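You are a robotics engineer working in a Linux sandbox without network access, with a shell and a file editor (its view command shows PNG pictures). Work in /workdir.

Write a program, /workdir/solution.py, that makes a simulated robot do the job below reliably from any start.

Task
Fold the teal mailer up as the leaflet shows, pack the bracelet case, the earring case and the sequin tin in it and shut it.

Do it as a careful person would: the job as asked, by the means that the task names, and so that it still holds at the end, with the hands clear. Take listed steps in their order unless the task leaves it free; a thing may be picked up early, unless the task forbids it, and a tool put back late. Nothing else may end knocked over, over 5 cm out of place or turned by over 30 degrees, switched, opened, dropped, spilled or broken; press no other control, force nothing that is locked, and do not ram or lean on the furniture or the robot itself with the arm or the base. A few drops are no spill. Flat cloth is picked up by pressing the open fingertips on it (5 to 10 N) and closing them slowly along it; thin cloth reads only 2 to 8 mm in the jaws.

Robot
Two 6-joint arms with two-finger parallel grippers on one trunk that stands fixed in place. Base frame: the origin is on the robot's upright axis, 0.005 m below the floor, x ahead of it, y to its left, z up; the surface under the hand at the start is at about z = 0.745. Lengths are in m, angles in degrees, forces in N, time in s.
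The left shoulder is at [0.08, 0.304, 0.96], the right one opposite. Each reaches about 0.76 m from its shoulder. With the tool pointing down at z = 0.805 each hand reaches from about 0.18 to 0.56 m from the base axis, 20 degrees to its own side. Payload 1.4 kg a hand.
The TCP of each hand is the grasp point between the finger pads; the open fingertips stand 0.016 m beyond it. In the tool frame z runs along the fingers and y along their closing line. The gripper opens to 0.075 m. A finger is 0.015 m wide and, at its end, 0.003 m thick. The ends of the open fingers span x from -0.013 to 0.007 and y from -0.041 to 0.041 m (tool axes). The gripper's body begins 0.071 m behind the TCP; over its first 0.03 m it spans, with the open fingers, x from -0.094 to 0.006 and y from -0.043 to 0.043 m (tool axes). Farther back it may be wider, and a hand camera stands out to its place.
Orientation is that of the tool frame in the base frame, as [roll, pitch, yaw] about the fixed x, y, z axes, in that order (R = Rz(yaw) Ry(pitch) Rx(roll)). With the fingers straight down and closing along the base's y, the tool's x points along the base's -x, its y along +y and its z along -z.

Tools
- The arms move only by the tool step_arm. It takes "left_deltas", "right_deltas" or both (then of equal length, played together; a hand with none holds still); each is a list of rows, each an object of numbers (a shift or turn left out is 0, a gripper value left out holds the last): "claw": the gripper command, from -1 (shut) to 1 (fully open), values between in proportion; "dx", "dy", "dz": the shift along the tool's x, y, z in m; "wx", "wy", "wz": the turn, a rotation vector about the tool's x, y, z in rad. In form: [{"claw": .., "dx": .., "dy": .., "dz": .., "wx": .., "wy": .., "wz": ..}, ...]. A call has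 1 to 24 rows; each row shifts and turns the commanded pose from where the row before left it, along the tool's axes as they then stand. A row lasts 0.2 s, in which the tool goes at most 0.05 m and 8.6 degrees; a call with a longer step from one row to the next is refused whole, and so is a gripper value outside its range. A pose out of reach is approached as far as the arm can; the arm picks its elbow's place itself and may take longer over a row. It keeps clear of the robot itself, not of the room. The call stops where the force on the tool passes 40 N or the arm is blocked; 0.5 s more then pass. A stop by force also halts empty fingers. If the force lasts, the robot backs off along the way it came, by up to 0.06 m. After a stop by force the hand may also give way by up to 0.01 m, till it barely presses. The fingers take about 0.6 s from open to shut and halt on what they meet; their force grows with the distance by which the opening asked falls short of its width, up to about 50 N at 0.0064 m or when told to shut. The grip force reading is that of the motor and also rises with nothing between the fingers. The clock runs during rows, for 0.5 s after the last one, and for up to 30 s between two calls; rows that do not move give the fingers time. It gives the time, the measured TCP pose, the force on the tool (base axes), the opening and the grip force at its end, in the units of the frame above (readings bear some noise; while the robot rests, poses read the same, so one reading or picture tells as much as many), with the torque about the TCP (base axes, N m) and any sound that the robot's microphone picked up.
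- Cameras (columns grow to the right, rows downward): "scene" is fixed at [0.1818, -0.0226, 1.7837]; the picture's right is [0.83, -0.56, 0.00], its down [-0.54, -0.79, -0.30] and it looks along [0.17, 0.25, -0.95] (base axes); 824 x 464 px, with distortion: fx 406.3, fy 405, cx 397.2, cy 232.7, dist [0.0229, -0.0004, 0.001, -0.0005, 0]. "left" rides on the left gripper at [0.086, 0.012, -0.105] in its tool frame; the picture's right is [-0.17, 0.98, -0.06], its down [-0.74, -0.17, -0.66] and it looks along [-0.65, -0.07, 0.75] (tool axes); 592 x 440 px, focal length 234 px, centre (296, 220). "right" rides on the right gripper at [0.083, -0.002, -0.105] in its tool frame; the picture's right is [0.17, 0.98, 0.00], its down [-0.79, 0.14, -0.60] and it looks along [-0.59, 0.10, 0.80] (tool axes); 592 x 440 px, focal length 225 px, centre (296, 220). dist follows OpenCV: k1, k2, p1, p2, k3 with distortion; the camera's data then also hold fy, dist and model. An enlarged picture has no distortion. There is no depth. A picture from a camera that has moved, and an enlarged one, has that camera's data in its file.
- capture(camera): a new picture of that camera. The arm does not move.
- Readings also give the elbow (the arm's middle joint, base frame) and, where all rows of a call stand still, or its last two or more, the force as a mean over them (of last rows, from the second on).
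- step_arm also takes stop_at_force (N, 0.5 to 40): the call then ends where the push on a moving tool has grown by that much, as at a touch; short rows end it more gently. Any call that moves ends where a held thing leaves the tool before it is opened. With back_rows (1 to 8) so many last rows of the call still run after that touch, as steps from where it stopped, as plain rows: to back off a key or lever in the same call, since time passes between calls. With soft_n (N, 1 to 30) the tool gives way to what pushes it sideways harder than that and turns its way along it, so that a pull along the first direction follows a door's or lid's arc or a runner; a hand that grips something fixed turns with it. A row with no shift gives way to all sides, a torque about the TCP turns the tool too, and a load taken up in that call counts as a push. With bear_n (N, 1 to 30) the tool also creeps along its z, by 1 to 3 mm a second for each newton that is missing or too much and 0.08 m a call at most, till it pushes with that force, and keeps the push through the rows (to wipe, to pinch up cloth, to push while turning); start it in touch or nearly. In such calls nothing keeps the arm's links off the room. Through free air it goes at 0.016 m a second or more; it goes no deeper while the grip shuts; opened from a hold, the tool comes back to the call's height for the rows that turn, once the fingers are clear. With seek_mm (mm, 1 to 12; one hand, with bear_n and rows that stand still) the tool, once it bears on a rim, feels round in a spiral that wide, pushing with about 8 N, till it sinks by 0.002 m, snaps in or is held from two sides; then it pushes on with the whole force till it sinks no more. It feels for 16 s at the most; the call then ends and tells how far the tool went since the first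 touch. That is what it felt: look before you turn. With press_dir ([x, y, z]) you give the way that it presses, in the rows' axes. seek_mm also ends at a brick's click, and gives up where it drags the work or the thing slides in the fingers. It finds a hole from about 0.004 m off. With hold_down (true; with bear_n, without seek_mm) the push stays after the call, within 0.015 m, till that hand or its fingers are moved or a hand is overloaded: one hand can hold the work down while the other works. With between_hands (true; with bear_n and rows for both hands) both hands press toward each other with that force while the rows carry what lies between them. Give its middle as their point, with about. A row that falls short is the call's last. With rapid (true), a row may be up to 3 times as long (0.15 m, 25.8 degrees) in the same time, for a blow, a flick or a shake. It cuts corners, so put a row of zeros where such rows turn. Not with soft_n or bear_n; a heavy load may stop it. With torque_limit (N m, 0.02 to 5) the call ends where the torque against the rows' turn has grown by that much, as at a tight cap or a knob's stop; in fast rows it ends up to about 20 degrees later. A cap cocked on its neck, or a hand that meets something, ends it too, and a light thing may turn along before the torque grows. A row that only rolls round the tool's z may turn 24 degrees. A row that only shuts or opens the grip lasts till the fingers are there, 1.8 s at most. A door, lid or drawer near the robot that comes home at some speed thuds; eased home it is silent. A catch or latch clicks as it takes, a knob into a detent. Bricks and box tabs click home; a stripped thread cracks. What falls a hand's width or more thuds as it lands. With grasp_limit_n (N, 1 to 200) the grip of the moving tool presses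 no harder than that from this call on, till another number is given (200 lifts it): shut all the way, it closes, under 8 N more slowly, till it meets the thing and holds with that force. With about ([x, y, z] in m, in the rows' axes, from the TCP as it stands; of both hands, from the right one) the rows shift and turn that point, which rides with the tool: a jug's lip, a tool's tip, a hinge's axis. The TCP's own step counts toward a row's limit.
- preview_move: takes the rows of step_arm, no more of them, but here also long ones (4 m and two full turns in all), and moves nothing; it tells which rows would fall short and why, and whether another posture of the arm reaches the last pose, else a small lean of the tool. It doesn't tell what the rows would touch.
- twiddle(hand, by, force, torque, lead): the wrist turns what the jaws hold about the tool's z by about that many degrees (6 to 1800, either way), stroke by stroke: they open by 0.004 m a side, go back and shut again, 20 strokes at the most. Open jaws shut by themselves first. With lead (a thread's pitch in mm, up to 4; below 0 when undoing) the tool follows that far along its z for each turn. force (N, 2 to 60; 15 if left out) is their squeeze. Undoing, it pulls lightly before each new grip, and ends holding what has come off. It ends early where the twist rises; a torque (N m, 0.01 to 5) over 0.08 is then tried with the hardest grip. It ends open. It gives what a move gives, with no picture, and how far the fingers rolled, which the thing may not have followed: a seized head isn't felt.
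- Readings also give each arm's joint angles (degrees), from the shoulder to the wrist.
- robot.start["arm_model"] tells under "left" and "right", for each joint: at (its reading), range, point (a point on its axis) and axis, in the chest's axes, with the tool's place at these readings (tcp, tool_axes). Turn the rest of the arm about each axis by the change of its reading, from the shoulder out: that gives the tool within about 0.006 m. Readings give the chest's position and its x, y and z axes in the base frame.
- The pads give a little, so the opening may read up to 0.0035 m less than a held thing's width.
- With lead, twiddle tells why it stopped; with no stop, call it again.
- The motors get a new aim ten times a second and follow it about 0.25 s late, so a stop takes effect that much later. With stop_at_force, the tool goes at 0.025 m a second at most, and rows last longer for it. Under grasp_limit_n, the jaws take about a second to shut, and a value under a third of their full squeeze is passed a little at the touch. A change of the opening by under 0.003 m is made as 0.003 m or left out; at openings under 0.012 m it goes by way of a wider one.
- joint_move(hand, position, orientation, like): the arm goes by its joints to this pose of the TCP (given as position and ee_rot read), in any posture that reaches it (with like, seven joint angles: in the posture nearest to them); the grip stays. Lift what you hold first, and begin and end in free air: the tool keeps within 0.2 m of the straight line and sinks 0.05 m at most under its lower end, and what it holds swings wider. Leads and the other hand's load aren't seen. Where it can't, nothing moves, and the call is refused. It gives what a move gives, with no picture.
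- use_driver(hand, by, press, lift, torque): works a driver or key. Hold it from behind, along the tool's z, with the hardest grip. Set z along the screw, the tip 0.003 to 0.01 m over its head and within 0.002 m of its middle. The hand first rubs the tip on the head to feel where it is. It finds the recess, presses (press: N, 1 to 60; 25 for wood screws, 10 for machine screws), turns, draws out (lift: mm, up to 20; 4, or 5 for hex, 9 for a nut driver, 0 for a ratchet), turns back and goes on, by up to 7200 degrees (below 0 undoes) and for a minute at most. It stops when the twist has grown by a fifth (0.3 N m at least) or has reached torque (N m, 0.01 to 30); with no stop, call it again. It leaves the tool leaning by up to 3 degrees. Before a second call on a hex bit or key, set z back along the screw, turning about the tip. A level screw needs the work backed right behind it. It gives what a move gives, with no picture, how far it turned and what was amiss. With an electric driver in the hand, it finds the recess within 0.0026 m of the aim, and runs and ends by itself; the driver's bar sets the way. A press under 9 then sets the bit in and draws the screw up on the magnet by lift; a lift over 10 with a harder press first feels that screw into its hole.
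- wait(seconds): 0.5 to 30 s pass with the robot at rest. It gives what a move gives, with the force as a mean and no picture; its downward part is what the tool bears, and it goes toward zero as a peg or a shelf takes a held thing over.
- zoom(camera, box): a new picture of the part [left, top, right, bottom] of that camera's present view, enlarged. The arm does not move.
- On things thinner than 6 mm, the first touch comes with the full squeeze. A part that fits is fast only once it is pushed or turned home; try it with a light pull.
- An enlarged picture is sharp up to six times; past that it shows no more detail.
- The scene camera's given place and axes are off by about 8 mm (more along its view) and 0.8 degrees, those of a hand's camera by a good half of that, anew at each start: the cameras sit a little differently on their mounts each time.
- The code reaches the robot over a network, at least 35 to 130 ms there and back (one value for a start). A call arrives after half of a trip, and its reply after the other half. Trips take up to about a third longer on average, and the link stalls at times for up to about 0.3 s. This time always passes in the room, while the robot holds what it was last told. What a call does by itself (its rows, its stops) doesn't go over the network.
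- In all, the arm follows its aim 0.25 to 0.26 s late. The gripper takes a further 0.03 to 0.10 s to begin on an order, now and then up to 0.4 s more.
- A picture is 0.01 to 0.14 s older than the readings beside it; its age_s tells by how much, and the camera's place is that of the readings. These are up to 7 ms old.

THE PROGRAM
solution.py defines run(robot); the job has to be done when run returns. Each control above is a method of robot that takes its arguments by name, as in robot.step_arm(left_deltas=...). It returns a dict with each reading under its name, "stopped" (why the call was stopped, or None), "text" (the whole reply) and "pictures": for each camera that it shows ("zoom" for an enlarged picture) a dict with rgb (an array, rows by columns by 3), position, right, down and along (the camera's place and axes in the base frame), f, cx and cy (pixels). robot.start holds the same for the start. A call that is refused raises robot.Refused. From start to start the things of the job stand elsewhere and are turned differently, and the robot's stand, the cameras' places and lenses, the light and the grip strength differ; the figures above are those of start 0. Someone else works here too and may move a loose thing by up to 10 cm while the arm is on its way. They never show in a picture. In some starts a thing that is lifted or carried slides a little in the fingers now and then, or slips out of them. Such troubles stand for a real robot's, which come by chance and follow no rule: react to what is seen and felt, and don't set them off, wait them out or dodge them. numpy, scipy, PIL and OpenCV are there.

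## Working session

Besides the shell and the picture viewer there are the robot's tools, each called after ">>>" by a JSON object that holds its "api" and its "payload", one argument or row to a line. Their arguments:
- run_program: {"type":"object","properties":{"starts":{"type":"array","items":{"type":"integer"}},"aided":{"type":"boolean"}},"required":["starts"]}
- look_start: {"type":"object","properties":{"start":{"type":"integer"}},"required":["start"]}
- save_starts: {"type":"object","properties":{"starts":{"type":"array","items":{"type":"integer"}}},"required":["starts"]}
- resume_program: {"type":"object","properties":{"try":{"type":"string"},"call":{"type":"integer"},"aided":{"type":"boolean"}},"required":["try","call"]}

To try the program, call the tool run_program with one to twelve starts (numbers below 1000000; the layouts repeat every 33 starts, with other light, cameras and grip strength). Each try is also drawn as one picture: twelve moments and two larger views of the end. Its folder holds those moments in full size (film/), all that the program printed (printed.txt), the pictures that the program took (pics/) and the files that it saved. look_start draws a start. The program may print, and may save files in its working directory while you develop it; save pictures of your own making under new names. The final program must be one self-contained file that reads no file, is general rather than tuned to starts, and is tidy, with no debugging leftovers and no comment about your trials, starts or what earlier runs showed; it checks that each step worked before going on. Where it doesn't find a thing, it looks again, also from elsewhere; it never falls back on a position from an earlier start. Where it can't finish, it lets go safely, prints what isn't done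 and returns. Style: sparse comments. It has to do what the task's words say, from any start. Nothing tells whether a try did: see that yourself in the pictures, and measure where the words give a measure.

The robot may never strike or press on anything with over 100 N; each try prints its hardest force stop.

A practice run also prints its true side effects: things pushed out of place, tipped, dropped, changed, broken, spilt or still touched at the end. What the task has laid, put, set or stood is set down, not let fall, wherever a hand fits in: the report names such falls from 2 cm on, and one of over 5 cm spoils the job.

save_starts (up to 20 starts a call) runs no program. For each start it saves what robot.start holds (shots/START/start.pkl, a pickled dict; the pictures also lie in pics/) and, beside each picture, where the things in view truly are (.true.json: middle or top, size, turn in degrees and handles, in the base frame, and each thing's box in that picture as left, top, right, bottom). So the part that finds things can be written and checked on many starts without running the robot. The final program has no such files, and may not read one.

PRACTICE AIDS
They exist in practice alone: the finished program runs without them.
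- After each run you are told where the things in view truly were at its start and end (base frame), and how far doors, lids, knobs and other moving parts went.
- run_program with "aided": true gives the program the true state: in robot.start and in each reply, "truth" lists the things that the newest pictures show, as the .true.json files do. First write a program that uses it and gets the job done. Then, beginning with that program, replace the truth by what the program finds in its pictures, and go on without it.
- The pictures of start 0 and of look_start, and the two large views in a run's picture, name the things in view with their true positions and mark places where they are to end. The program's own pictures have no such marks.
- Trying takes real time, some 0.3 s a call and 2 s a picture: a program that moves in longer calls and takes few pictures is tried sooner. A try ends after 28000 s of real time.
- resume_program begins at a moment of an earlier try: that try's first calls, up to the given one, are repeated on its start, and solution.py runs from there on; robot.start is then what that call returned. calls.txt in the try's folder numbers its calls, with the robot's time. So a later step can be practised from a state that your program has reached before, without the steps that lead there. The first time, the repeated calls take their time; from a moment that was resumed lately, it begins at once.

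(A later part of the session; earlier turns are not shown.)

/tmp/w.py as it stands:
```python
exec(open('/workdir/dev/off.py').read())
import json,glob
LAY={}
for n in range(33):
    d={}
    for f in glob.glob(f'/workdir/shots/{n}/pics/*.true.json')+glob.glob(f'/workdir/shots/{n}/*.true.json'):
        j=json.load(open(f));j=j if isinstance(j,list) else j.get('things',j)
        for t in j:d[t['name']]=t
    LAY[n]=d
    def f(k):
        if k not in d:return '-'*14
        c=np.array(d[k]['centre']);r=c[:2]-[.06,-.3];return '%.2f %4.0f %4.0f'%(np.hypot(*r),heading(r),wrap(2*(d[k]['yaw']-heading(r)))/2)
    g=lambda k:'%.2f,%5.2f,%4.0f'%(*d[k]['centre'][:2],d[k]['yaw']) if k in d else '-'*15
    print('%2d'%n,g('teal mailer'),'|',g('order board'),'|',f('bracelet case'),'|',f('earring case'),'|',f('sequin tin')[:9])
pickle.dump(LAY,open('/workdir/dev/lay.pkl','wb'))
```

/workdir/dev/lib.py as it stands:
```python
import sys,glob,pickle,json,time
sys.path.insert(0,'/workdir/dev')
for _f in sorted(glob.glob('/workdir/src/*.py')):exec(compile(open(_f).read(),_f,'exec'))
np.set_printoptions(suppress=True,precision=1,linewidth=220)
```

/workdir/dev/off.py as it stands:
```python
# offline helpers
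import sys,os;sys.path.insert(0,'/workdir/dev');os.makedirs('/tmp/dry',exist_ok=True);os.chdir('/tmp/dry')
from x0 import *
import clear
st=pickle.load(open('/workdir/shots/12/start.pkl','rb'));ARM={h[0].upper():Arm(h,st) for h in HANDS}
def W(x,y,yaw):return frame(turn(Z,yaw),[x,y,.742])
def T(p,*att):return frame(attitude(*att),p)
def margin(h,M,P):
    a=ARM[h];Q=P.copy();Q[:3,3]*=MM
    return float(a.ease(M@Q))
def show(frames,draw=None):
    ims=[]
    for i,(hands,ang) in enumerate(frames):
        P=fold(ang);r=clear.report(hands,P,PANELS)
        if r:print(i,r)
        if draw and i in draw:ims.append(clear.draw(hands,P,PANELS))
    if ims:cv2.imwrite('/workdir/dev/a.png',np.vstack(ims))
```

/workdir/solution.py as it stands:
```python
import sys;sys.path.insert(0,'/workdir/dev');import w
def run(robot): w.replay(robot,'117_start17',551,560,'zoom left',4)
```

```bash
cd /workdir; cat src/d_plan.py
```

```text
# ---------------------------------------------------------------- watching

TABLE = 745
HOME = (410, 110, -90)
FLAT = np.r_[15, 15, 3, np.full(len(HINGES), 0.01)]
DRIFT = np.r_[8, 8, 3, np.full(len(HINGES), 4.0)]
# The angles at which a side's outer wall, top and inner wall come to rest on their way to being locked.
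WALL_STATES = [(0, 0, 22), (42, 0, 18), (40, 45, 16), (45, 45, 42), (51, 45, 68), (89.7, 77, 102.3)]


class Watcher(Body):
    """What the robot knows of the mailer, the things and the room.

    Work on one side of the mailer is described in axes in which that side is the right one.
    """

    def __init__(self, robot):
        super().__init__(robot)
        self.scene = robot.start["pictures"]["scene"]
        self.greys = {name: grey_of(picture) for name, picture in robot.start["pictures"].items()}
        self.scene_error = np.eye(4)
        self.box, self.board, self.room = level(*HOME, TABLE), None, None
        self.angles, self.doubt, self.drift = dict.fromkeys(HINGES, 0.0), FLAT.copy(), DRIFT.copy()
        self.things, self.side, self.right_limit = {}, "right", -300

    @property
    def mirror(self):
        return np.diag([SIGN[self.side], 1.0, 1, 1])

    @property
    def axes(self):
        return self.box @ self.mirror

    def part(self, name):
        return name if name in PANELS else f"{self.side} {name.replace('_', ' ')}"

    def angle(self, name):
        return self.angles[self.part(name)]

    def spot(self, name, u, v, outside=0.0, **angles):
        """Where a point of the blank, so far off its outer face, gets to with these hinge angles."""
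        poses = fold(self.angles | {self.part(hinge): angle for hinge, angle in angles.items()})
        return carry(self.mirror @ poses[NAMES.index(self.part(name))] @ self.mirror, [u, v, -outside])

    def expect(self, doubt, **angles):
        for name, angle in angles.items():
            self.angles[self.part(name)] = angle
            self.doubt[3 + HINGES.index(self.part(name))] = doubt

    def fix(self, **angles):
        """Note creases that can no longer move."""
        self.expect(0.1, **angles)
        self.drift[[3 + HINGES.index(self.part(name)) for name in angles]] = 0.1

    def robot_balls(self, margin):
        return np.vstack([MOUNTS] + [np.c_[arm.balls(arm.q, self.opening(arm)), RADII + margin]
                                     for arm in self.arms.values()])

    def hand_view(self, arm, doubt=(0.5, 0.15)):
        picture = self.robot.capture(camera=arm.name)["pictures"][arm.name]
        return View(picture, arm.tip() @ arm.eye, doubt, self.greys[arm.name], self.robot_balls(2))

    def scene_view(self, points=None, doubt=(2, 0.15)):
        """A picture from the scene camera, enlarged round the points if any are given."""
        if points is None:
            picture = self.robot.capture(camera="scene")["pictures"]["scene"]
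        else:
            pixels = project(self.scene, carry(invert(self.scene_error @ camera_pose(self.scene)), points))
            size = np.array(self.scene["rgb"].shape[1::-1])
            box = np.r_[np.clip(pixels.min(0) - 25, 0, size - 80), np.clip(pixels.max(0) + 25, 80, size)]
            picture = self.robot.zoom(camera="scene", box=box.astype(int).tolist())["pictures"]["zoom"]
        return View(picture, self.scene_error @ camera_pose(picture), doubt, self.greys["scene"],
                    self.robot_balls(4 + doubt[0]))

    def look(self, *arms, unsure=(), around=0):
        """Find the mailer's pose and folds anew, trusting the first hand's camera the most.

        For hinges that may stand at any angle, the hands first get out of the scene camera's way.
        """
        views = [self.hand_view(arm, doubt) for arm, doubt in zip(arms, [(0.5, 0.15), (1.5, 0.4)])]
        if unsure:
            self.stand_clear(*arms)
        area = carry(self.box, skin(self.angles))[:, None] + around * COMPASS[::3]
        views.append(self.scene_view(area.reshape(-1, 3)))
        fit = self.explain(views, unsure, 90 if around else 40)
        if fit.share < 0.45:
            raise Trouble("the mailer is not where it was")
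        self.box, self.angles, self.doubt = fit.box, fit.angles, fit.doubt
        return fit

    def explain(self, views, unsure, span):
        """The best fit, trying other places for the mailer and other angles for hinges that look wrong."""
        doubt = np.hypot(self.doubt, self.drift)
        best = Fit(views, self.box, self.angles, doubt)
        rough = find_mailer(views[-1], self.box, self.angles, place_of(self.box)[2] + np.arange(-span, span + 1, 5))
        if rough is not None and np.any(apart(rough, best.box) > [8, 5]):
            best = max(best, Fit(views, rough, self.angles, doubt), key=lambda fit: fit.score)
        steady = (self.drift[3:] < 1) | (np.array([*self.angles.values()]) < 12)
        urge = np.where(np.isin(HINGES, [*map(self.part, unsure)]), 1000.0, -1000 * steady)
        for _ in range(len(unsure) + 2):
            index = np.argmax(best.suspicion + urge)
            if best.suspicion[index] + urge[index] < 12:
                break
            hinge, urge[index] = HINGES[index], -1000
            states = [[angle] for angle in range(-15, 111, 25) if abs(angle - best.angles[hinge]) > 10]
            if hinge.endswith("outer"):
                states = WALL_STATES
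            doubt[3 + index:3 + index + len(states[0])] = 10
            rivals = [Fit(views, best.box, best.angles | dict(zip(HINGES[index:], state)), doubt) for state in states]
            best = max(best, *rivals, key=lambda fit: fit.score - abs(fit.angles[hinge] - self.angles[hinge]) / 25)
        return best


# ---------------------------------------------------------------- planning

HAND = slice(2 * len(FINGER) + len(PALM))
LINKS = slice(HAND.stop, None)
HAUL, NEVER = 4, 1e4
STARTED = 20
STRIDES = 0.2 * length(np.moveaxis(np.indices((3, 3, 3)) - 1, 0, -1) * [0.5, 1, 1])


def lack(room, wanted):
    return np.maximum(wanted - room, 0) ** 2


def clearance(tree, points, radii=0):
    return np.minimum(tree.query(points, distance_upper_bound=100)[0], 100) - radii


def spacing(balls, others):
    """The free room round each ball of one arm up to the other arm."""
    return (length(balls[..., None, :] - others[..., None, :, :]) - RADII).min(-1) - RADII


class Planner(Watcher):
    """Free ways for the arms, and places for the mailer at which they can work on it."""

    def __init__(self, robot):
        super().__init__(robot)
        self.chance = np.random.default_rng(0)
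        self.chosen, self.failed = None, []

    def path(self, arm):
        return Path(arm, self.axes)

    def hazard(self, arm, postures, card, bulk):
        other = self.other(arm)
        balls = arm.balls(postures, max(arm.gap, 40))
        radii = RADII + bulk * (RADII == RADII[0])
        room = np.min([clearance(card, balls, radii), clearance(self.room.obstacles, balls, radii),
                       balls[..., 2] - radii - self.box[2, 3], balls[..., 1] - radii - self.right_limit + 100,
                       spacing(balls, other.balls(other.goal, other.gap))], 0)
        return lack(room, 32).max(-1) + 10 * lack(arm.ease(arm.tip(postures)), 3)

    def travel(self, arm, pose, gap=None, bulk=0):
        """Take the hand to a pose in the base frame, round whatever is in the way."""
        end = arm.solve(pose)
        card = cKDTree(carry(self.box, skin(self.angles)))
        route = np.linspace(arm.goal, end, 4)
        lifted = [[arm.goal, *(arm.inverse(moved(stop, z=lift)) for stop in (arm.tip(arm.goal), pose)), end]
                  for lift in (40, 80, 130)]
        routes = np.array([route, *lifted])
        for spread in (25, 20, 15, 10, 6, 4, 0):
            routes[:, 1:3] = np.clip(routes[:, 1:3], *arm.limits.T)
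            postures = np.linspace(routes[:, :-1], routes[:, 1:], 7, axis=2).reshape(len(routes), -1, 6)
            steps = length(np.diff(arm.balls(postures, OPEN), axis=1)).max(-1)
            hazard = self.hazard(arm, postures, card, bulk)
            route = routes[np.argmin((steps * (20 + hazard[:, 1:] + hazard[:, :-1])).sum(1))]
            if hazard[0].max() <= hazard[0, [0, -1]].max() + 1 and spread == 25:
                break
            scatter = self.chance.normal(size=(40, 4, 6)) * self.chance.random((40, 4, 1)) * [[0], [1], [1], [0]]
            routes = np.array([route, *(route + spread * scatter)])
        self.play(Path(arm).swing(route[1]).swing(route[2], gap).swing(end))

    def rest(self, arm):
        point = np.array([290, 560 if arm is self.left else max(self.right_limit, -450), self.box[2, 3] + 235])
        return frame(attitude(arm.bearing(point) + 180), point)

    def park(self, arm):
        if apart(arm.tip(arm.goal), self.rest(arm))[0] > 20:
            self.travel(arm, self.rest(arm))

    def stand_clear(self, *first):
        for arm in dict.fromkeys([*first, self.left, self.right]):
            self.park(arm)

    def crowding(self, boxes):
        """What speaks against the mailer lying at these poses."""
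        close = lack(clearance(self.room.obstacles, carry(boxes, skin(self.angles)[::2])), 20).sum(-1) / 25
        return close + lack(self.room.depth(carry(boxes, OUTLINES[0])), 5).max(-1) / 60

    def strain(self, plan, boxes):
        """How near to its limits a plan takes the arms. To press on the table, they aim nearer to the body."""
        eases = [arm.ease(boxes[..., None, :, :] @ poses, 22 * (poses[:, 2, 3:] < 3)).min(-1)
                 for arm, poses in plan.items()]
        return sum(lack(ease, 5) / 2 + lack(ease, 18) / 120 + 5 * lack(ease, -1) for ease in eases)

    def risk(self, plan, boxes):
        """How near a plan takes the arms to the table's edge, the room, the mailer and each other."""
        card, total, bodies = cKDTree(skin(self.angles)), 0, []
        for arm, poses in plan.items():
            tips = boxes[:, None] @ poses
            balls = arm.balls(arm.inverse(tips), 40)
            links = (balls[:, :, LINKS] - boxes[:, None, None, :3, 3]) @ boxes[:, None, :3, :3]
            total += (lack(self.room.depth(tips[..., :3, 3]), 55) * (poses[:, 2, 3] < 3)).max(1) / 15
            total += lack(clearance(self.room.obstacles, balls, RADII), 15).max((1, 2)) / 8
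            total += lack(clearance(card, links, RADII[LINKS]), 6).max((1, 2)) / 12
            bodies.append(balls)
        if len(bodies) == 2:
            worker, holder = bodies[0], bodies[1][:, :1]
            total += lack(np.minimum(spacing(worker, holder), spacing(holder, worker))[..., LINKS], 15).max((1, 2)) / 12
        return total

    def grips(self):
        """The ways to move the mailer, each with its plan, its cost, and whether it can turn it."""
        grips = []
        if self.angles["back"] < 40:
            ways = product(self.arms.values(), (-130, 0, 130), range(0, 360, 45))
            grips += [(partial(self.drag, arm, pose), {arm: np.array([pose, backed(pose, 50)])}, 3, False)
                      for arm, u, camera in ways for pose in [frame(attitude(camera), (u, 0, 2))]]
        if self.angles["front"] >= STARTED:
            ways = product(self.arms.values(), (-40, 40), (0, 180), (0, -12, 12, -24, 24))
            grips += [(partial(self.tow, arm, way), {arm: self.front_keys(*way)}, abs(way[2]) / 12, True)
                      for arm, *way in ways]
        return grips

    def haulage(self, yaw):
        """Places for the mailer, the cost of getting to each, and a function that gives the first move there."""
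        here, grips = place_of(self.box), self.grips()
        yaw = here[2] + wrap(yaw - here[2])
        spans = [at + step * np.arange(min((low - at) // step, -1), max((high - at) // step, 1) + 1) for at, step, low, high
                 in zip(here, (16, 36, 9), (290, -100, yaw - 70), (540, 440, yaw + 70))]
        places = np.stack(np.meshgrid(*spans, indexing="ij"), -1)
        boxes = level(*np.moveaxis(places, -1, 0), self.box[2, 3])
        strain = np.array([extra + self.strain(plan, boxes) + NEVER * (not turns) * (places[..., 2] != here[2])
                           for _, plan, extra, turns in grips])
        toll = (strain + self.crowding(boxes)) / 6 + np.maximum(strain - 12, 0)
        held, free = np.full(strain.shape, NEVER), NEVER * np.any(places != here, -1)
        for _ in range(36):
            held = np.minimum(grey_erosion(held, structure=-STRIDES[None]) + toll, free + strain + HAUL)
            free = np.minimum(free, held.min(0))

        def first_move(goal):
            route = [np.unravel_index(length(places - goal).argmin(), free.shape)]
            grip = held.argmin(0)[route[0]]
            costs = np.pad(held[grip], 1, constant_values=np.inf)
            while held[grip][route[-1]] < (free + strain[grip] + HAUL)[route[-1]]:
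                near = costs[tuple(slice(i, i + 3) for i in route[-1])] + STRIDES + NEVER * (STRIDES == 0)
                route.append(tuple(np.add(route[-1], np.unravel_index(near.argmin(), near.shape)) - 1))
            if free[route[-1]] > 0:
                return first_move(places[route[-1]])
            return partial(grips[grip][0], np.array([boxes[node] for node in route[::-1]]))

        return places[free > 0], free[free > 0], first_move

    def rate(self, plan, variants, home, places, fares=0):
        """The best pair of a place and a variant: its cost, the variant's index, and the place."""
        boxes = level(*places.T, self.box[2, 3])
        askew = np.abs(wrap(places[:, 2] - home[2]))
        away = (length(places[:, :2] - home[:2]) / 200) ** 2 + (askew / 40) ** 2 + lack(-askew, -55) / 10
        cost = fares + away + self.crowding(boxes)
        fair = np.argsort(cost)[:1500]
        choices = []
        for index, (extra, self.side, *arguments) in enumerate(variants):
            poses = {arm: placed(self.mirror, np.array(keys)) for arm, keys in plan(*arguments).items()}
            total = extra + 2 * self.failed.count(index) + cost[fair] + self.strain(poses, boxes[fair])
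            few = np.argsort(total)[:80]
            total = total[few] + self.risk(poses, boxes[fair[few]])
            choices.append((total.min(), index, places[fair[few[total.argmin()]]]))
        return min(choices)

    def station(self, plan, variants, home=HOME, moves=8):
        """Choose among the variants of a step, first moving the mailer where that helps.

        A variant is its cost, its side and the plan's arguments. The plan gives each arm's key poses.
        """
        for move in range(moves + 1):
            staying, self.chosen, _ = self.rate(plan, variants, home, place_of(self.box)[None])
            cost = worth = staying - 2 - move
            if worth > HAUL + 1 and move < moves:
                *ways, first_move = self.haulage(home[2])
                cost, _, place = self.rate(plan, variants, home, *ways)
            _, self.side, *arguments = variants[self.chosen]
            self.report(staying, cost, [first_move(place)] if cost < worth else [], arguments)
            if cost >= worth:
                return arguments
            self.side = "right"
            first_move(place)()

    def report(self, *_):
        pass

    def approach(self, *aims):
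        """Bring each hand to its pose and opening."""
        arms = [arm for arm, _, _ in aims]
        self.park(self.other(arms[0]))
        for arm, pose, gap in aims:
            self.travel(arm, placed(self.axes, pose), gap)
        self.confirm(*arms)

    def confirm(self, *arms):
        """See that the mailer still lies as it did."""
        before = self.box
        self.look(*arms)
        if np.any(apart(before, self.box) > [15, 8]):
            raise Trouble("the mailer has moved")

    def clamp(self, path, force):
        """Play a path, shut the jaws, and make sure that they hold card."""
        self.play(path.jaws(0), grasp_limit_n=force)
        if self.opening(path.arm) > 5:
            self.play(Path(path.arm).stay(5))
        if not 1 < self.opening(path.arm) < 8:
            raise Trouble("the jaws missed the card")

    def follow(self, arm, poses, **options):
        for pose in poses:
            self.steer(self.path(arm).line(pose, **{"rows": 2} | options), tries=1)

    def press_on(self, arm, pose, force):
        self.play(self.path(arm).line(moved(pose, z=8), 10).line(pose, 3).stay().stay(4, force=-force * Z))

    def lift_off(self, arm, height=80):
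        self.play(self.path(arm).unload().back(12, rows=2).shift(z=height))

    def drag(self, arm, pose, boxes, force=11):
        """Slide the flat blank under the open fingertips. They slip on it, and so have to go farther."""
        self.approach((arm, moved(pose, z=50), OPEN))
        self.press_on(arm, pose, force)
        farther = frame(origin=np.outer([0.15, 0.3, 0.45], (boxes[-1] - boxes[0])[:3, 3])) @ boxes[-1]
        route, path = [*boxes, *farther[arm.ease(farther @ pose) > 3]], Path(arm)
        for before, after in zip(route, route[1:]):
            path.line(after @ pose, 12, force=force * (0.5 * unit((after - before)[:3, 3]) - Z))
        self.play(path)
        self.play(Path(arm).line(arm.tip(), rows=3, force=-force * Z).shift(z=3, rows=3, relax=True).shift(z=60))
        self.box = boxes[-1]
        self.doubt[:3] = 15, 15, 8
        self.look(arm, around=40)

    @property
    def front_slope(self):
        """The angle at which the front wall is held. It would slide out of jaws that close much more askew."""
        return min(self.angles["front"] + 32, 62) if self.angles["front"] < 62 else 90

    def on_front(self, u, camera, lean, angle=None):
        """The pose in which the jaws hold the front wall by its faces."""
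        slope = self.front_slope
        reach = 41 if slope < 90 else 37
        point = turn(X, -(angle or slope)) @ [u, -reach, 0] - 61.5 * Y
        return frame(turn(X, 90 - slope) @ attitude(camera, lean), point)

    def over_front(self, *way):
        return backed(self.on_front(*way, self.angles["front"]), 50)

    def front_keys(self, *way):
        return np.array([self.on_front(*way), self.on_front(*way, self.angles["front"]), self.over_front(*way)])

    def around_front(self, *way):
        """The pose from which the jaws close on the front wall, and the room that it takes up between them."""
        wall, slope = self.angles["front"], self.front_slope
        slack = 22 * sin(slope - wall)
        return moved(self.on_front(*way, wall), 0, -sin(slope) * slack / 2, 1.5 - cos(slope) * slack / 2), slack

    def take_front(self, arm, *way):
        around, slack = self.around_front(*way)
        self.steer(self.path(arm).line(backed(around, 34), 12), within=1.5)
        self.play(self.path(arm).line(around, 7))
        self.clamp(self.path(arm).stay(gap=slack + 3).line(self.on_front(*way), rows=5, gap=0), 30)

    def leave_front(self, arm, *way):
        path = self.path(arm).unload(2).line(self.around_front(*way)[0], rows=4, gap=32)
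        self.play(path.stay().back(50), grasp_limit_n=200)

    def tow(self, arm, way, boxes):
        """Slide the mailer by its front wall."""
        self.approach((arm, self.over_front(*way), 32))
        self.take_front(arm, *way)
        held, path = moved(self.on_front(*way), z=1), Path(arm)
        for before, after in zip(boxes, boxes[1:]):
            path.line(after @ held, 12, rows=1 + int(apart(before, after)[1] / 4))
        # A wall that springs back far pushes the mailer away as the jaws open.
        beyond = boxes[-1] @ moved(held, y=-10)
        if self.front_slope < 90 and arm.ease(beyond) > 0:
            path.line(beyond)
        try:
            self.steer(path)
        finally:
            self.box = level(*place_of(arm.tip() @ invert(held)), self.box[2, 3])
            self.doubt[:3] = 12, 12, 6
        self.leave_front(arm, *way)
        self.look(arm)
```

```bash
cd /workdir; cat src/a_arm.py
```

```text
"""Fold a roll-end mailer, pack three things in it and shut it. Lengths are in mm, angles in degrees."""
from contextlib import suppress
from functools import partial
from itertools import product

import cv2
import numpy as np
from scipy.ndimage import grey_erosion
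from scipy.optimize import least_squares
from scipy.spatial import cKDTree
from scipy.spatial.distance import cdist
from scipy.spatial.transform import Rotation

METRE = 1000.0
X, Y, Z = np.eye(3)
SIGN = {"left": -1, "right": 1}


class Trouble(Exception):
    """A step did not work."""


class Slipped(Trouble):
    """What the jaws held has left them."""


# ---------------------------------------------------------------- geometry

def sin(degrees):
    return np.sin(np.radians(degrees))


def cos(degrees):
    return np.cos(np.radians(degrees))


def length(vectors):
    return np.linalg.norm(vectors, axis=-1)


def unit(vectors):
    vectors = np.asarray(vectors, float)
    return vectors / np.maximum(length(vectors)[..., None], 1e-12)


def heading(vector):
    return np.degrees(np.arctan2(vector[1], vector[0]))


def wrap(degrees):
    return (degrees + 180) % 360 - 180


def spin(vector):
    return cv2.Rodrigues(np.asarray(vector, float))[0]


def turn(axis, degrees):
    """Rotation matrices about one axis, for one angle or an array of them."""
    x, y, z = axis
    cross = np.array([[0, -z, y], [z, 0, -x], [-y, x, 0]])
    degrees = np.asarray(degrees, float)[..., None, None]
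    return np.eye(3) + sin(degrees) * cross + (1 - cos(degrees)) * (cross @ cross)


def rotvec(matrix):
    return Rotation.from_matrix(matrix).as_rotvec()


def frame(rotation=np.eye(3), origin=(0, 0, 0)):
    pose = np.zeros(np.broadcast_shapes(np.shape(rotation)[:-2], np.shape(origin)[:-1]) + (4, 4))
    pose[..., :3, :3], pose[..., :3, 3], pose[..., 3, 3] = rotation, origin, 1
    return pose


def invert(pose):
    return frame(pose[:3, :3].T, -pose[:3, :3].T @ pose[:3, 3])


def carry(pose, points):
    points = np.asarray(points, float)
    if points.ndim == 1:
        return pose[..., :3, :3] @ points + pose[..., :3, 3]
    return points @ np.swapaxes(pose[..., :3, :3], -1, -2) + pose[..., None, :3, 3]


def about(point, rotation):
    return frame(rotation, point - rotation @ point)


def moved(pose, x=0.0, y=0.0, z=0.0):
    return frame(origin=(x, y, z)) @ pose


def level(x, y, yaw, z=0.0):
    return frame(turn(Z, yaw), np.stack(np.broadcast_arrays(x, y, z), -1))


def place_of(pose):
    return np.r_[pose[:2, 3], heading(pose[:, 0])]


def nudge(change):
    """A small change of pose, given as a shift and a turn."""
    return frame(spin(np.radians(change[3:])), change[:3])


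def backed(pose, distance):
    return pose @ frame(origin=-distance * Z)


def blend(a, b, share):
    step = rotvec(a[:3, :3].T @ b[:3, :3]) * share
    return frame(a[:3, :3] @ spin(step), a[:3, 3] + (b[:3, 3] - a[:3, 3]) * share)


def apart(a, b):
    """Distance and angle between two poses."""
    angle = length(rotvec(a[:3, :3].T @ b[:3, :3]))
    return np.array([length(a[:3, 3] - b[:3, 3]), np.degrees(angle)])


def attitude(camera_side, lean_x=0.0, lean_y=0.0):
    """Fingers down, camera toward that heading, wrist leaning toward x and y."""
    return spin(np.radians([-lean_y, lean_x, 0.0])) @ turn(Z, camera_side) @ turn(X, 180)


def straddle(point, rotation, gap, toward):
    """The pose with one fingertip at the point and the other one on the given side of it."""
    jaws = rotation[:, 1]
    return frame(rotation, point + jaws * np.sign(jaws @ toward) * gap / 2)


def placed(axes, poses):
    """Poses of a hand, given in axes that may be mirrored."""
    return axes @ poses @ np.diag([1, np.sign(np.linalg.det(axes).sum()), 1, 1])


def camera_pose(picture):
    axes = np.c_[picture["right"], picture["down"], picture["along"]]
    return frame(spin(rotvec(axes)), METRE * np.array(picture["position"]))


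# --------------------------------------------------------------------- arm

JOINTS = [0, 1, 3, 4, 5, 6]
TIP = frame(origin=(-1, 0, 16))
OPEN, NARROW = 75.0, 3.0
WRIST, WRIST_LINK = np.array([-43.0, 0, -182]), 74.0
PLAY = np.array([0.28, 0.7, 0.65, 0.5, 0.48, 0.4])
STIFFNESS = np.radians([80, 80, 85, 14, 11, 11]) * METRE
LEAD = np.array([6, 6, 6, 14, 14, 8])
# Balls as x, y, z and radius: those that the robot keeps off its body, then the hand's real shape.
GUARD = np.array([[-4, 36, -20, 40], [-4, -36, -20, 40], [-7, 48, -72, 44], [-7, -48, -72, 44],
                  [-80, 49, -79, 43], [-80, -49, -79, 43], [-52, 0, -135, 61], [-44, 0, -217, 55],
                  [89, 5, -137, 38]])
FINGER = np.array([[0, 2, -4, 5], [-3, 3, -15, 8], [-8, 5, -28, 12], [-4, 9, -45, 12], [-28, 8, -45, 12],
                   [-6, 14, -68, 17], [-35, 14, -65, 16], [-58, 14, -66, 16], [-82, 14, -73, 16]])
PALM = np.array([[-15, 28, -92, 21], [-15, -28, -92, 21], [-75, 28, -92, 21], [-75, -28, -92, 21],
                 [-44, 0, -122, 38], [-44, 0, -178, 55], [98, 5, -131, 27], [25, 0, -135, 14], [55, 0, -135, 14]])
RADII = np.r_[FINGER[:, 3], FINGER[:, 3], PALM[:, 3], 42, 55, [42] * 4, [45] * 3]


class Arm:
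    """Kinematics of one arm, as read from its motors and as it truly stands."""

    def __init__(self, name, start):
        model = start["arm_model"][name]
        chest = np.array(start["chest position"])
        self.name, self.sign = name, SIGN[name]
        self.home = np.array(model["at"])[JOINTS]
        self.limits = np.array(model["range"], float)[JOINTS] + [3, -3]
        self.limits[2, 0] = 22
        self.points = METRE * (np.array(model["point"])[JOINTS] + chest)
        self.axes = unit(np.array(model["axis"])[JOINTS])
        self.tool = frame(spin(rotvec(np.array(model["tool_axes"]).T)), METRE * (model["tcp"] + chest))
        self.home_shape = self.shape(self.tool @ TIP)
        self.sense = np.sign(self.shape(self.chain(self.home + 0.5)[0] @ TIP) - self.home_shape)
        self.offset = np.zeros(6)
        self.sag = np.array([0, -1.43, 0, -1.15, 0, 0]) / METRE
        read = Rotation.from_euler("xyz", start[name + "_ee_rot"], degrees=True).as_matrix()
        read = frame(read, METRE * np.array(start[name + "_position"]))
        self.eye = invert(read @ TIP) @ camera_pose(start["pictures"][name])
        self.q, self.goal = self.home.copy(), self.home.copy()
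        self.slack, self.load = np.zeros(6), np.zeros(9)
        self.command, self.gap = self.tool.copy(), OPEN

    def chain(self, q):
        """The TCP's pose and each joint's point and axis."""
        pose, points, axes = frame(origin=np.zeros(q.shape[:-1] + (3,))), [], []
        for i, (point, axis) in enumerate(zip(self.points, self.axes)):
            points.append(carry(pose, point))
            axes.append(pose[..., :3, :3] @ axis)
            pose = pose @ about(point, turn(axis, q[..., i] - self.home[i]))
        return pose @ self.tool, np.stack(points, -2), np.stack(axes, -2)

    def tip(self, q=None):
        """The true pose of the point between the fingertips."""
        q = self.q if q is None else q
        _, points, axes = self.chain(q)
        lever = points[..., 5:, :] - points
        droop = self.sag * (axes[..., 0] * lever[..., 1] - axes[..., 1] * lever[..., 0])
        return self.chain(q + self.offset + droop)[0] @ TIP

    def balls(self, q, gap):
        """The middles of the balls that stand for the whole arm."""
        pose, points, axes = self.chain(q + self.offset)
        finger = FINGER[:, :3] + gap / 2 * Y
        hand = carry(pose @ TIP, np.vstack([finger, finger * [1, -1, 1], PALM[:, :3]]))
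        shoulder, elbow, wrist = (points[..., i:i + 1, :] for i in (1, 2, 3))
        outward = axes[..., 4:5, :] * np.sign(self.axes[4] @ (self.points[4] - self.points[0]))
        motor = carry(pose @ TIP, [WRIST]) + 55 * outward
        share = np.arange(5)[:, None] / 4
        return np.concatenate([hand, motor, wrist + share * (elbow - wrist),
                               elbow + share[1:4] * (shoulder - elbow)], -2)

    def bearing(self, point):
        return heading(point - self.points[0])

    def shape(self, poses):
        """The six angles of the links for these fingertip poses. The elbow's is negative beyond full stretch."""
        upper, fore = length(np.diff(self.points[1:4], axis=0))
        reach = carry(poses, WRIST) - self.points[0]
        base = np.arctan2(reach[..., 1], reach[..., 0])
        out = np.stack([np.cos(base), np.sin(base), 0 * base], -1)
        aside = np.cross(Z, out)
        x, y, z = np.moveaxis(poses[..., :3, :3], -1, 0)
        pitch = np.arctan2((z * out).sum(-1), -z[..., 2])
        shoulder = self.points[1] - self.points[0]
        ahead = (reach * out).sum(-1) - length(shoulder[:2]) - WRIST_LINK * np.sin(pitch)
        above = reach[..., 2] - shoulder[2] + WRIST_LINK * np.cos(pitch)
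        stretch = (ahead ** 2 + above ** 2 - upper ** 2 - fore ** 2) / (2 * upper * fore)
        elbow, beyond = np.arccos(np.clip(stretch, -1, 1)), np.arccosh(np.maximum(stretch, 1))
        rise = np.arctan2(above, ahead) + np.arctan2(fore * np.sin(elbow), upper + fore * np.cos(elbow))
        x, y, z = ((axis * aside).sum(-1) for axis in (x, y, z))
        angles = [base, rise, elbow - beyond, rise - elbow - pitch, np.arcsin(z.clip(-1, 1)), np.arctan2(x, y)]
        return np.degrees(np.stack(angles, -1))

    def inverse(self, poses):
        return self.home + self.sense * (self.shape(poses) - self.home_shape) - self.offset

    def eased(self, pose):
        """The pose, leant about the fingertips as far as it takes to bring it within reach."""
        aside = unit(np.cross(Z, pose[:3, 3] - self.points[0]))
        leans = np.arange(-20, 21)
        poses = frame(turn(aside, leans) @ pose[:3, :3], pose[:3, 3])
        return poses[np.argmax(np.minimum(self.ease(poses), 0) - np.abs(leans) / 4)]

    def solve(self, pose):
        """Joint readings at which the fingertips truly have this pose, or nearly so at a joint's end."""
        if self.ease(pose) < 0:
            pose = self.eased(pose)
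            if self.ease(pose) < -8:
                raise Trouble(f"the {self.name} hand cannot reach {pose[:3, 3].round().tolist()}")
        q = wanted = self.inverse(pose)
        for _ in range(2):
            q = q + wanted - self.inverse(self.tip(q))
        return np.clip(q, *self.limits.T)

    @staticmethod
    def leeway(poses, margin=0):
        """How far the hand stays from the robot's body, with an added margin to the beam in front of it."""
        x, y, z = np.moveaxis(carry(poses, GUARD[:, :3]), -1, 0)
        beam = length(np.maximum(np.stack([x - 140 - margin, np.abs(z - 823) - 25, np.abs(y) - 420], -1), 0))
        mount = np.hypot(np.maximum(np.hypot(x - 60, np.abs(y) - 300) - 40, 0), np.maximum(z - 970, 0))
        return (np.minimum(np.minimum(beam, mount), np.hypot(x, y)) - GUARD[:, 3]).min(-1)

    def ease(self, poses, margin=0):
        """How far poses stay from the joints' ends (degrees), from full stretch and from the robot's body (mm)."""
        q = self.inverse(poses)
        low, high = q - self.limits[:, 0], self.limits[:, 1] - q
        elbow = low[..., 2] + 8
        low[..., 2] = elbow ** 2 / np.where(elbow > 0, 80, -160) - 0.8
        return np.minimum(np.minimum(low, high).min(-1), self.leeway(poses, margin) - 8)

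    def take_up(self, motion):
        """Note against which side of its friction each joint has to be driven."""
        self.slack = np.clip(self.slack + motion / 0.12, -1, 1)

    def order(self, q, load):
        """The pose to command so that the soft joints settle at q.

        The load is the force to exert, followed by a learnt lead for each joint.
        """
        self.take_up(q - self.goal)
        self.goal, self.load = q, load
        now, points, axes = self.chain(q)
        torque = np.cross(axes, (now @ TIP)[:3, 3] - points) @ load[:3]
        margin = np.array([2.5, 2.5, 6, 2.5, 2.5, 2.5])
        aims = q + np.outer(np.linspace(1, 0, 9), PLAY * self.slack + torque / STIFFNESS + load[3:])
        poses = self.chain(np.clip(aims, self.limits[:, 0] - margin, self.limits[:, 1] + margin))[0]
        return poses[np.argmax(np.minimum(self.leeway(poses @ TIP), 0))]

    def row(self, pose, gap):
        step = invert(self.command) @ pose
        self.command, self.gap = pose, gap
        values = np.r_[step[:3, 3] / METRE, rotvec(step[:3, :3]), np.clip(2 * gap / OPEN - 1, -1, 1)]
        return dict(zip(("dx", "dy", "dz", "wx", "wy", "wz", "claw"), values.round(8).tolist()))


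class Path:
    """Planned rows of one arm, each as joint readings, load and opening. Its aims are given in some axes."""

    def __init__(self, arm, axes=np.eye(4)):
        self.arm, self.axes, self.rows = arm, axes, []
        self.q, self.load, self.gap = arm.goal, arm.load, arm.gap

    @property
    def pose(self):
        return placed(invert(self.axes), self.arm.tip(self.q))

    def add(self, postures, force=None, gap=None, relax=False):
        load = np.zeros(9) if relax else self.load.copy()
        if force is not None:
            load[:3] = self.axes[:3, :3] @ force
        gap = self.gap if gap is None else gap
        for i, q in enumerate(postures, 1):
            self.rows.append((q, self.load + (load - self.load) * i / len(postures), gap))
        self.q, self.load, self.gap = postures[-1], load, gap
        return self

    def line(self, pose, step=20, rows=1, **options):
        begin = self.pose
        count = max(rows, int(np.ceil(max(apart(begin, pose) / [step, 7.5]))))
        poses = [placed(self.axes, blend(begin, pose, i / count)) for i in range(1, count + 1)]
        return self.add([self.arm.solve(pose) for pose in poses], **options)

    def shift(self, x=0.0, y=0.0, z=0.0, **options):
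        return self.line(moved(self.pose, x, y, z), **options)

    def back(self, distance, **options):
        return self.line(backed(self.pose, distance), **options)

    def stay(self, rows=1, **options):
        return self.add([self.q] * rows, **options)

    def jaws(self, gap):
        """Stand still till the jaws have this opening or meet something."""
        return self.stay().stay(2, gap=gap)

    def unload(self, rows=3):
        """Stop pushing, where the hand has really got to."""
        return self.add(list(np.linspace(self.q, self.arm.q, rows + 1)[1:]), relax=True)

    def swing(self, end, gap=None):
        """Go by the joints, through free air."""
        marks = self.arm.tip(np.linspace(self.q, end, 7))
        spans = np.array([apart(a, b) for a, b in zip(marks, marks[1:])]) / [32, 6.8]
        count = max(1, int(np.ceil(6 * spans.max())))
        return self.add(list(np.linspace(self.q, end, count + 1)[1:]), gap=gap, relax=True)


class Body:
    """Both arms, and the calls that move them."""

    def __init__(self, robot):
        self.robot = robot
        self.arms = {name: Arm(name, robot.start) for name in SIGN}
        self.left, self.right = self.arms["left"], self.arms["right"]
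        self.reply = robot.start
        self.clicked = False
        self.settle(self.left)
        self.settle(self.right)

    def other(self, arm):
        return self.left if arm is self.right else self.right

    def opening(self, arm):
        return METRE * self.reply[arm.name + "_finger_gap"]

    def note(self, reply):
        self.reply = reply
        self.clicked |= "click" in reply["text"]
        for name, arm in self.arms.items():
            arm.q = np.array(reply[name + "_joint angles"])[JOINTS]

    def settle(self, arm):
        """Make the commanded pose known again: it becomes the present one."""
        pose = arm.chain(arm.q)[0]
        angles = Rotation.from_matrix(pose[:3, :3]).as_euler("xyz", degrees=True)
        with suppress(self.robot.Refused):
            self.note(self.robot.joint_move(hand=arm.name, position=(pose[:3, 3] / METRE).tolist(),
                                            orientation=angles.tolist()))
        arm.command, arm.goal = pose, arm.q.copy()
        arm.slack, arm.load = np.zeros(6), np.zeros(9)

    def play(self, path, **options):
        arm, rows = path.arm, []
        for q, load, gap in path.rows:
            begin, end = arm.command, arm.order(q, load)
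            parts = int(max(apart(begin, end) / [49, 8.5])) + 1
            rows += [arm.row(blend(begin, end, k / parts), gap) for k in range(1, parts + 1)]
        for first in range(0, len(rows), 24):
            try:
                self.note(self.robot.step_arm(**{arm.name + "_deltas": rows[first:first + 24]}, **options))
                fault = self.reply["stopped"] or "out of reach" in self.reply["text"] and "an arm fell short"
            except self.robot.Refused as refusal:
                fault = str(refusal)
            if fault:
                self.settle(self.left)
                self.settle(self.right)
                raise (Slipped if "left the tool" in fault else Trouble)(fault)

    def steer(self, path, within=3.0, tries=2, gain=0.8, **options):
        """Play the path, then lead each joint by what it lags behind. Gives the distance still missing."""
        arm = path.arm
        for _ in range(tries):
            self.play(path, **options)
            arm.load = np.r_[arm.load[:3], np.clip(arm.load[3:] + gain * (arm.goal - arm.q), -LEAD, LEAD)]
            arm.take_up(arm.goal - arm.q)
            miss = apart(arm.tip(), arm.tip(arm.goal))[0]
            if miss < within:
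                break
            path = Path(arm).stay()
        return miss
```

```bash
cd /workdir; ls runs/118_start17/pics | head -40; cat dev/rp.sh; cat dev/go.sh; sed -n 1,40p runs/118_start17/printed.txt | cut -c1-260
```

```text
607_zoom.json
607_zoom.png
609_zoom.json
609_zoom.png
610_left.json
610_left.png
612_zoom.json
612_zoom.png
613_left.json
613_left.png
615_zoom.json
615_zoom.png
616_left.json
616_left.png
618_zoom.json
618_zoom.png
619_left.json
619_left.png
621_zoom.json
621_zoom.png
622_left.json
622_left.png
624_zoom.json
624_zoom.png
625_left.json
625_left.png
627_zoom.json
627_zoom.png
628_left.json
628_left.png
630_zoom.json
630_zoom.png
631_left.json
631_left.png
633_zoom.json
633_zoom.png
634_left.json
634_left.png
636_zoom.json
636_zoom.png
echo "import sys;sys.path.insert(0,'/workdir/dev');import w
def run(robot): w.replay(robot,$1)" > /workdir/solution.py
#!/bin/bash
echo "import sys;sys.path.insert(0,'/workdir/dev');import w
def run(robot): w.main(robot,$1)" > /workdir/solution.py
```

```bash
cd /workdir; cat dev/w.py; ls runs/118_start17; head -30 runs/118_start17/log.txt | cut -c1-300
```

```text
"""Development wrapper: logging, truth, dumps, checkpoints."""
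import os,traceback
exec(open('/workdir/dev/lib.py').read())
from devkit import log,Spy,truthline
LONG={'front':'front wall','back':'back wall','lid':'lid','tuck':'tuck flap'}
for _s in SIGN:
    for k,v in {'front ear':'front ear','back ear':'back ear','outer':'outer wall','top':'wall top','inner':'inner wall','wing':'lid wing'}.items():LONG[f'{_s} {k}']=f'{_s} {v}'
from devkit import SHORT
JL=open('joints.txt','w')
class Dev(Job):
    TRUTH=False;DUMP=True;STOP=True;TRACE=();CAM='zoom'
    def play(s,path,**k):
        super().play(path,**k);fn=[f.name for f in traceback.extract_stack()];a=path.arm
        print(json.dumps([s.robot.n,a.name,[f for f in fn if f not in('play','steer','follow')][-1]]+[np.round(x,2).tolist() for x in(a.goal,a.q,a.slack,a.load,path.rows[-1][0]-path.rows[max(-2,-len(path.rows))][0],s.reply[a.name+'_force'])]),file=JL,flush=True)
        if set(fn)&set(s.TRACE) and 'travel' not in fn:
            a=path.arm
            T={}
            for c in s.CAM.split():
                if c=='zoom':Job.scene_view(s,carry(s.box,skin(s.angles)))
                else:s.robot.capture(camera={'own':a.name,'other':s.other(a).name}.get(c,c))
                T|={t['name']:t for t in s.robot.last['truth']}
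            B=s.true_box(T['teal mailer']) if 'teal mailer' in T else s.box
            log(f'    ~{s.robot.n}',[f for f in fn if f not in('play','steer','follow')][-1],a.name[0],carry(invert(B@s.mirror),a.tip()[:3,3]).round().astype(int),'lag',((a.tip()-a.tip(a.goal))[:3,3]@s.axes[:3,:3]).round().astype(int),'g%.0f'%s.opening(a),'F',(np.array(s.reply[a.name+'_force'])@s.axes[:3,:3]).round().astype(int),truthline(T.values()))
    def fresh(s):
        return {t['name']:t for r in s.seen for t in r.get('truth') or []}
    def hand_view(s,*a,**k):
        v=super().hand_view(*a,**k);s.keep(v,a[0].name);return v
    def scene_view(s,*a,**k):
        v=super().scene_view(*a,**k);s.keep(v,'scene');return v
    def keep(s,v,name):
        s.seen.append({'truth':s.robot.last.get('truth')});p=dict(v.picture);p['rgb']=cv2.imencode('.png',p['rgb'])[1]
        s.shots.append((name,p,v.pose,v.doubt[::3],s.greys[name],s.robot_balls(0),[(a.q,s.opening(a)) for a in s.arms.values()]))
    def dump(s,kind,**k):
        if s.DUMP:pickle.dump(dict(k,shots=s.shots,truth=s.fresh(),step=s.step,side=s.side,shift=s.shift),open(f'{kind}_{s.robot.n:04d}.pkl','wb'))
    def true_box(s,t):return s.shift@level(*np.array(t['centre'][:2])*1e3,t['yaw'],s.z0)
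    def survey(s):
        s.seen,s.shots=[],[];super().survey();T=s.fresh()
        if T:
            t=T['teal mailer'];s.z0=t['centre'][2]*1e3
            yaw=heading(np.subtract(T['teal mailer right wall top']['centre'],T['teal mailer left wall top']['centre']))
            s.shift=s.box@invert(level(*np.array(t['centre'][:2])*1e3,yaw,s.z0));log('  box err',s.box[:3,3]-np.array(t['centre'])*1e3,round(wrap(place_of(s.box)[2]-yaw),2),t['foot_top_z'])
        log('  box',place_of(s.box),'edge %d %.2f'%s.room.edge,'things',[n[:3] for n in s.things]);s.dump('survey',box=s.box)
    def calibrate(s,S):
        e={a:a.eye for a in s.arms.values()};super().calibrate(S);S=s.sight(S)
        E=np.array([(invert(a.tip(q))@s.box@c@invert(a.eye))[:3,3] for a,q,c in S])
        log('  cal',len(S),E.std(0),*[x for a in e for x in(a.offset,(a.eye-e[a])[:3,3])])
    def look(s,*arms,**k):
        s.seen,s.shots=[],[];prior=(s.box,dict(s.angles),s.doubt.copy());
        try:fit=super().look(*arms,**k)
        finally:T=s.fresh();s.dump('look',prior=prior,drift=s.drift.copy(),unsure=k.get('unsure',()))
        o=f'  #{s.robot.n} '+(truthline(T.values()) if T else '%d,%d y%d '%tuple(place_of(s.box))+' '.join(f'{SHORT[LONG[n]]}={a:.0f}' for n,a in s.angles.items() if abs(a)>2))+f' |{fit.matched},{fit.share:.2f}'
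        if 'teal mailer' in T:
            B=s.true_box(T['teal mailer']);e=place_of(invert(B)@s.box);o+=' e%.0f,%.0f,%.0f'%tuple(e)
            if s.TRUTH and (np.abs(e)>[3,3,1.5]).any():s.box=B;o+='!'
        for n in HINGES:
            t=T.get('teal mailer '+LONG[n])
            if t and 'now' in t:
                if abs(s.angles[n]-t['now'])>3.5 and not(n.split()[0] in s.latched and s.locked(n.split()[0]) and 'wing' not in n):o+=f" {SHORT[LONG[n]]}{s.angles[n]-t['now']:+.0f}"
                if s.TRUTH:s.angles[n]=t['now']
        log(o);return fit
    def note_thing(s,name,views,*a):
        ok=super().note_thing(name,views,*a);t=s.robot.truth.get(name)
        if s.step>0:
            s.shots=s.shots[-len(views):];s.dump('thing',name=name,box=s.box)
            if t and ok:
                e=place_of(invert(s.shift@level(*np.array(t['centre'][:2])*1e3,t['yaw']))@s.things[name]);p=THINGS[name][2];e[2]=(e[2]+p/2)%p-p/2;log('  thing',name,e)
        return ok
    def pack(s,name):
        super().pack(name);t=s.robot.truth.get(name)
        if t:log('  ',name,carry(invert(s.true_box(s.robot.truth['teal mailer']))@s.shift,np.array(t['centre'])*1e3),'tilt',t['tilt'])
    def report_grip(s,arm,lean,width):
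        P=invert(s.axes)@arm.tip();log('   probe %.1f: +%.1f f%.0f dz%.1f Fz%.0f'%(lean,s.opening(arm)-width,s.reply[arm.name+'_finger_force'],abs(P[2,1])*70,s.reply[arm.name+'_force'][2]))
    def report(s,staying,best,stages,arguments):
        f=lambda A:','.join(str(getattr(a,'name',[a])[0]) for a in A if np.ndim(a)==0 and not callable(a))
        if stages:log('  station %.0f>%.0f'%(staying,best),*[g.args[0].name[0].upper()+'%d,%d,%d'%tuple(place_of(g.args[-1][-1])) for g in stages])
        else:log('  station %.0f'%staying,s.side[0],f(arguments))
    def station(s,plan,variants,home=HOME,**k):
        A=super().station(plan,variants,home,**k);P={a:placed(s.mirror,np.array(k)) for a,k in plan(*A).items()};B=s.box[None]
        c=[s.crowding(B)[0],s.strain(P,B)[0],s.risk(P,B)[0]]
        if sum(c)>10:
            card=cKDTree(carry(s.box,skin(s.angles)));W=[a.balls(a.inverse(s.box@p),40) for a,p in P.items()];o=''
            low=lambda n,x,t:f' {n}{x.min():.0f}@{[int(i) for i in np.unravel_index(x.argmin(),x.shape)]}' if x.min()<t else ''
            for (a,p),b in zip(P.items(),W):o+=' '+a.name[0]+':'+low('ease',a.ease(s.box@p),4)+low('room',clearance(s.room.obstacles,b,RADII),10)+low('card',clearance(card,b,RADII)[:,LINKS],7)+low('edge',s.room.depth((s.box@p)[:,:3,3])+999*(p[:,2,3]>=3),48)
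            if len(W)==2:o+=low('arms',np.minimum(spacing(W[0],W[1][:1]),spacing(W[1][:1],W[0]))[:,LINKS],14)
            log('    crowd,strain,risk',np.int32(c),o)
        return A
    TRIES=0
    def attempt(s,name,work,done,hinges):
        if not s.TRIES:return super().attempt(name,work,done,hinges)
        for _ in range(s.TRIES):
            work()
            if done():return True
    def recover(s,h):
        e=sys.exc_info()[1]
        if s.STOP:raise
        log('  TROUBLE',repr(e),'<'.join(f'{f.name}:{f.lineno}' for f in traceback.extract_tb(e.__traceback__)[::-1][:5]));super().recover(h)
    def save(s):
        r=s.robot;s.robot=None;s.seen,s.shots=[],[];pickle.dump((r.n,r.truth,s.__dict__),open(f'ck{s.step:02d}.pkl','wb'));s.robot=r
def main(robot,ck=None,until=99,cls=Dev,only=None,**flags):
    for k,v in flags.items():setattr(cls,k,v)
    if ck:
        job=cls.__new__(cls);n,T,job.__dict__=pickle.load(open('/workdir/runs/'+ck,'rb'));job.robot=Spy(robot,n);job.robot.truth=T
        for a in job.arms.values():a.__class__=Arm
        for k,v in dict(packer=None,right_limit=-348,failed=[],chosen=None,seated=set()).items():job.__dict__.setdefault(k,v)
        if int(ck[:3])<111 and job.step>=14:job.step+=2
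        if 'locked' in job.__dict__:job.latched=job.__dict__.pop('locked')
    else:job=cls(Spy(robot));job.step=0;job.shift=np.eye(4);job.seen,job.shots=[],[]
    t0=time.time()
    for i,(name,*rest) in list(enumerate(job.steps()))[job.step:until]:
        if only and i not in only:continue
        job.step=i;job.save();log(f'[{i}] {name} #{job.robot.n} t={job.robot.t:.0f} real={time.time()-t0:.0f}')
        try:ok=job.attempt(name,*rest)
        except Exception as e:
            log('FAIL',repr(e),'<'.join(f'{f.name}:{f.lineno}' for f in traceback.extract_tb(e.__traceback__)[::-1][:6]));ok=False
        if not ok:log('STOPPED at',i,name);break
    else:job.step=i+1;job.save();log(f'DONE #{job.robot.n} t={job.robot.t:.0f} real={time.time()-t0:.0f}')
    return job

def replay(robot,run,a,b,cams='scene',split=99):
    """replay the motion calls a+1..b of a run, with pictures after each"""
    r=Spy(robot,a);f=open(f'/workdir/runs/{run}/calls.pkl','rb');box=None
    while True:
        n,k,A=pickle.load(f)
        if k=='zoom':box=A
        if n>a and k not in('capture','zoom'):
            key=[x for x in A if 'deltas' in x];parts=[dict(A,**{key[0]:A[key[0]][i:i+split]}) for i in range(0,len(A[key[0]]),split)] if key else [A]
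            for P in parts:
                getattr(r,k)(**P);T={}
                for c in cams.split():T|={t['name']:t for t in (r.zoom(**box) if c=='zoom' else r.capture(camera=c))['truth']}
                log(n,truthline(T.values()))
        if n>=b:break
calls.pkl
calls.txt
film
film.png
joints.txt
log.txt
pics
printed.txt
solution.py
trace.txt
552 446,97,736 y-85 F=89 Lbe=86 Lfe=81 Li=8 Lo=17 Lt=54 Rbe=90 Rfe=90 Ri=100 Ro=90 Rt=80
553 448,95,736 y-87 F=89 Lbe=86 Lfe=81 Li=5 Lo=16 Lt=52 Rbe=90 Rfe=90 Ri=100 Ro=90 Rt=80
554 448,94,736 y-87 F=88 Lbe=86 Lfe=82 Li=2 Lo=30 Lt=42 Rbe=90 Rfe=90 Ri=100 Ro=90 Rt=80
555 448,94,736 y-87 F=88 Lbe=86 Lfe=86 Li=2 Lo=50 Lt=39 Rbe=90 Rfe=90 Ri=100 Ro=90 Rt=80
556 450,93,736 y-88 F=89 Lbe=88 Lfe=88 Li=1 Lo=71 Lt=33 Rfe=90 Ri=100 Ro=90 Rt=80
557 450,92,736 y-88 F=89 Lbe=91 Lfe=90 Li=-1 Lo=90 Lt=32 Rbe=90 Rfe=90 Ri=100 Ro=90 Rt=80
558 450,92,736 y-88 F=89 Lbe=90 Lfe=90 Li=-1 Lo=90 Lt=37 Rbe=90 Rfe=90 Ri=100 Ro=90 Rt=80
  #573 !! stopped in row 4 (left hand): the force on the tool passed its limit at 46 N (the readings are from after the stop); the commanded pose is now the measured one
558 452,93,736 y-88 F=89 Lbe=88 Lfe=88 Li=4 Lo=71 Lt=55 Rbe=90 Rfe=90 Ri=100 Ro=90 Rt=80
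558 453,94,737 y-87 t1 F=88 Lbe=88 Lfe=88 Li=-3 Lo=77 Lt=42 Rbe=90 Rfe=90 Ri=100 Ro=90 Rt=80
558 455,94,736 y-87 F=88 Lbe=89 Lfe=89 Li=-5 Lo=80 Lt=26 Rbe=90 Rfe=90 Ri=100 Ro=90 Rt=80
558 455,94,736 y-87 F=88 Lbe=89 Lfe=89 Li=-5 Lo=80 Lt=26 Rbe=90 Rfe=90 Ri=100 Ro=90 Rt=80
559 461,94,736 y-86 F=88 Lbe=89 Lfe=89 Li=-6 Lo=82 Lt=20 Rfe=90 Ri=100 Ro=90 Rt=80
559 461,94,736 y-86 F=88 L=-6 Lbe=89 Lfe=89 Li=-6 Lo=82 Lt=19 Rfe=90 Ri=100 Rt=80
559 461,94,736 y-86 B=89 F=88 L=-6 Lbe=89 Lfe=89 Li=-6 Lo=82 Lt=19 Rt=80 T=17
560 461,94,736 y-86 B=89 F=88 L=-6 Lbe=89 Lfe=89 Li=-6 Lo=82 Lt=18 Rt=80
560 462,94,736 y-86 B=89 F=88 L=-6 Lbe=89 Lfe=89 Li=-6 Lo=83 Lt=18 T=17
560 462,94,736 y-86 B=89 F=88 L=-6 Lbe=89 Lfe=89 Li=-6 Lo=83 Lt=18 Ri=100 T=17
560 462,94,736 y-86 B=89 F=88 L=-6 Lbe=89 Lfe=89 Li=-6 Lo=83 Lt=17 Ri=100 T=17
560 462,94,736 y-86 B=89 F=88 L=-6 Lbe=89 Lfe=89 Li=-6 Lo=83 Lt=17 Ri=100 T=17
560 462,94,736 y-86 B=89 F=88 L=-6 Lbe=89 Lfe=89 Li=-5 Lo=83 Lt=17 Ri=100 T=17
```

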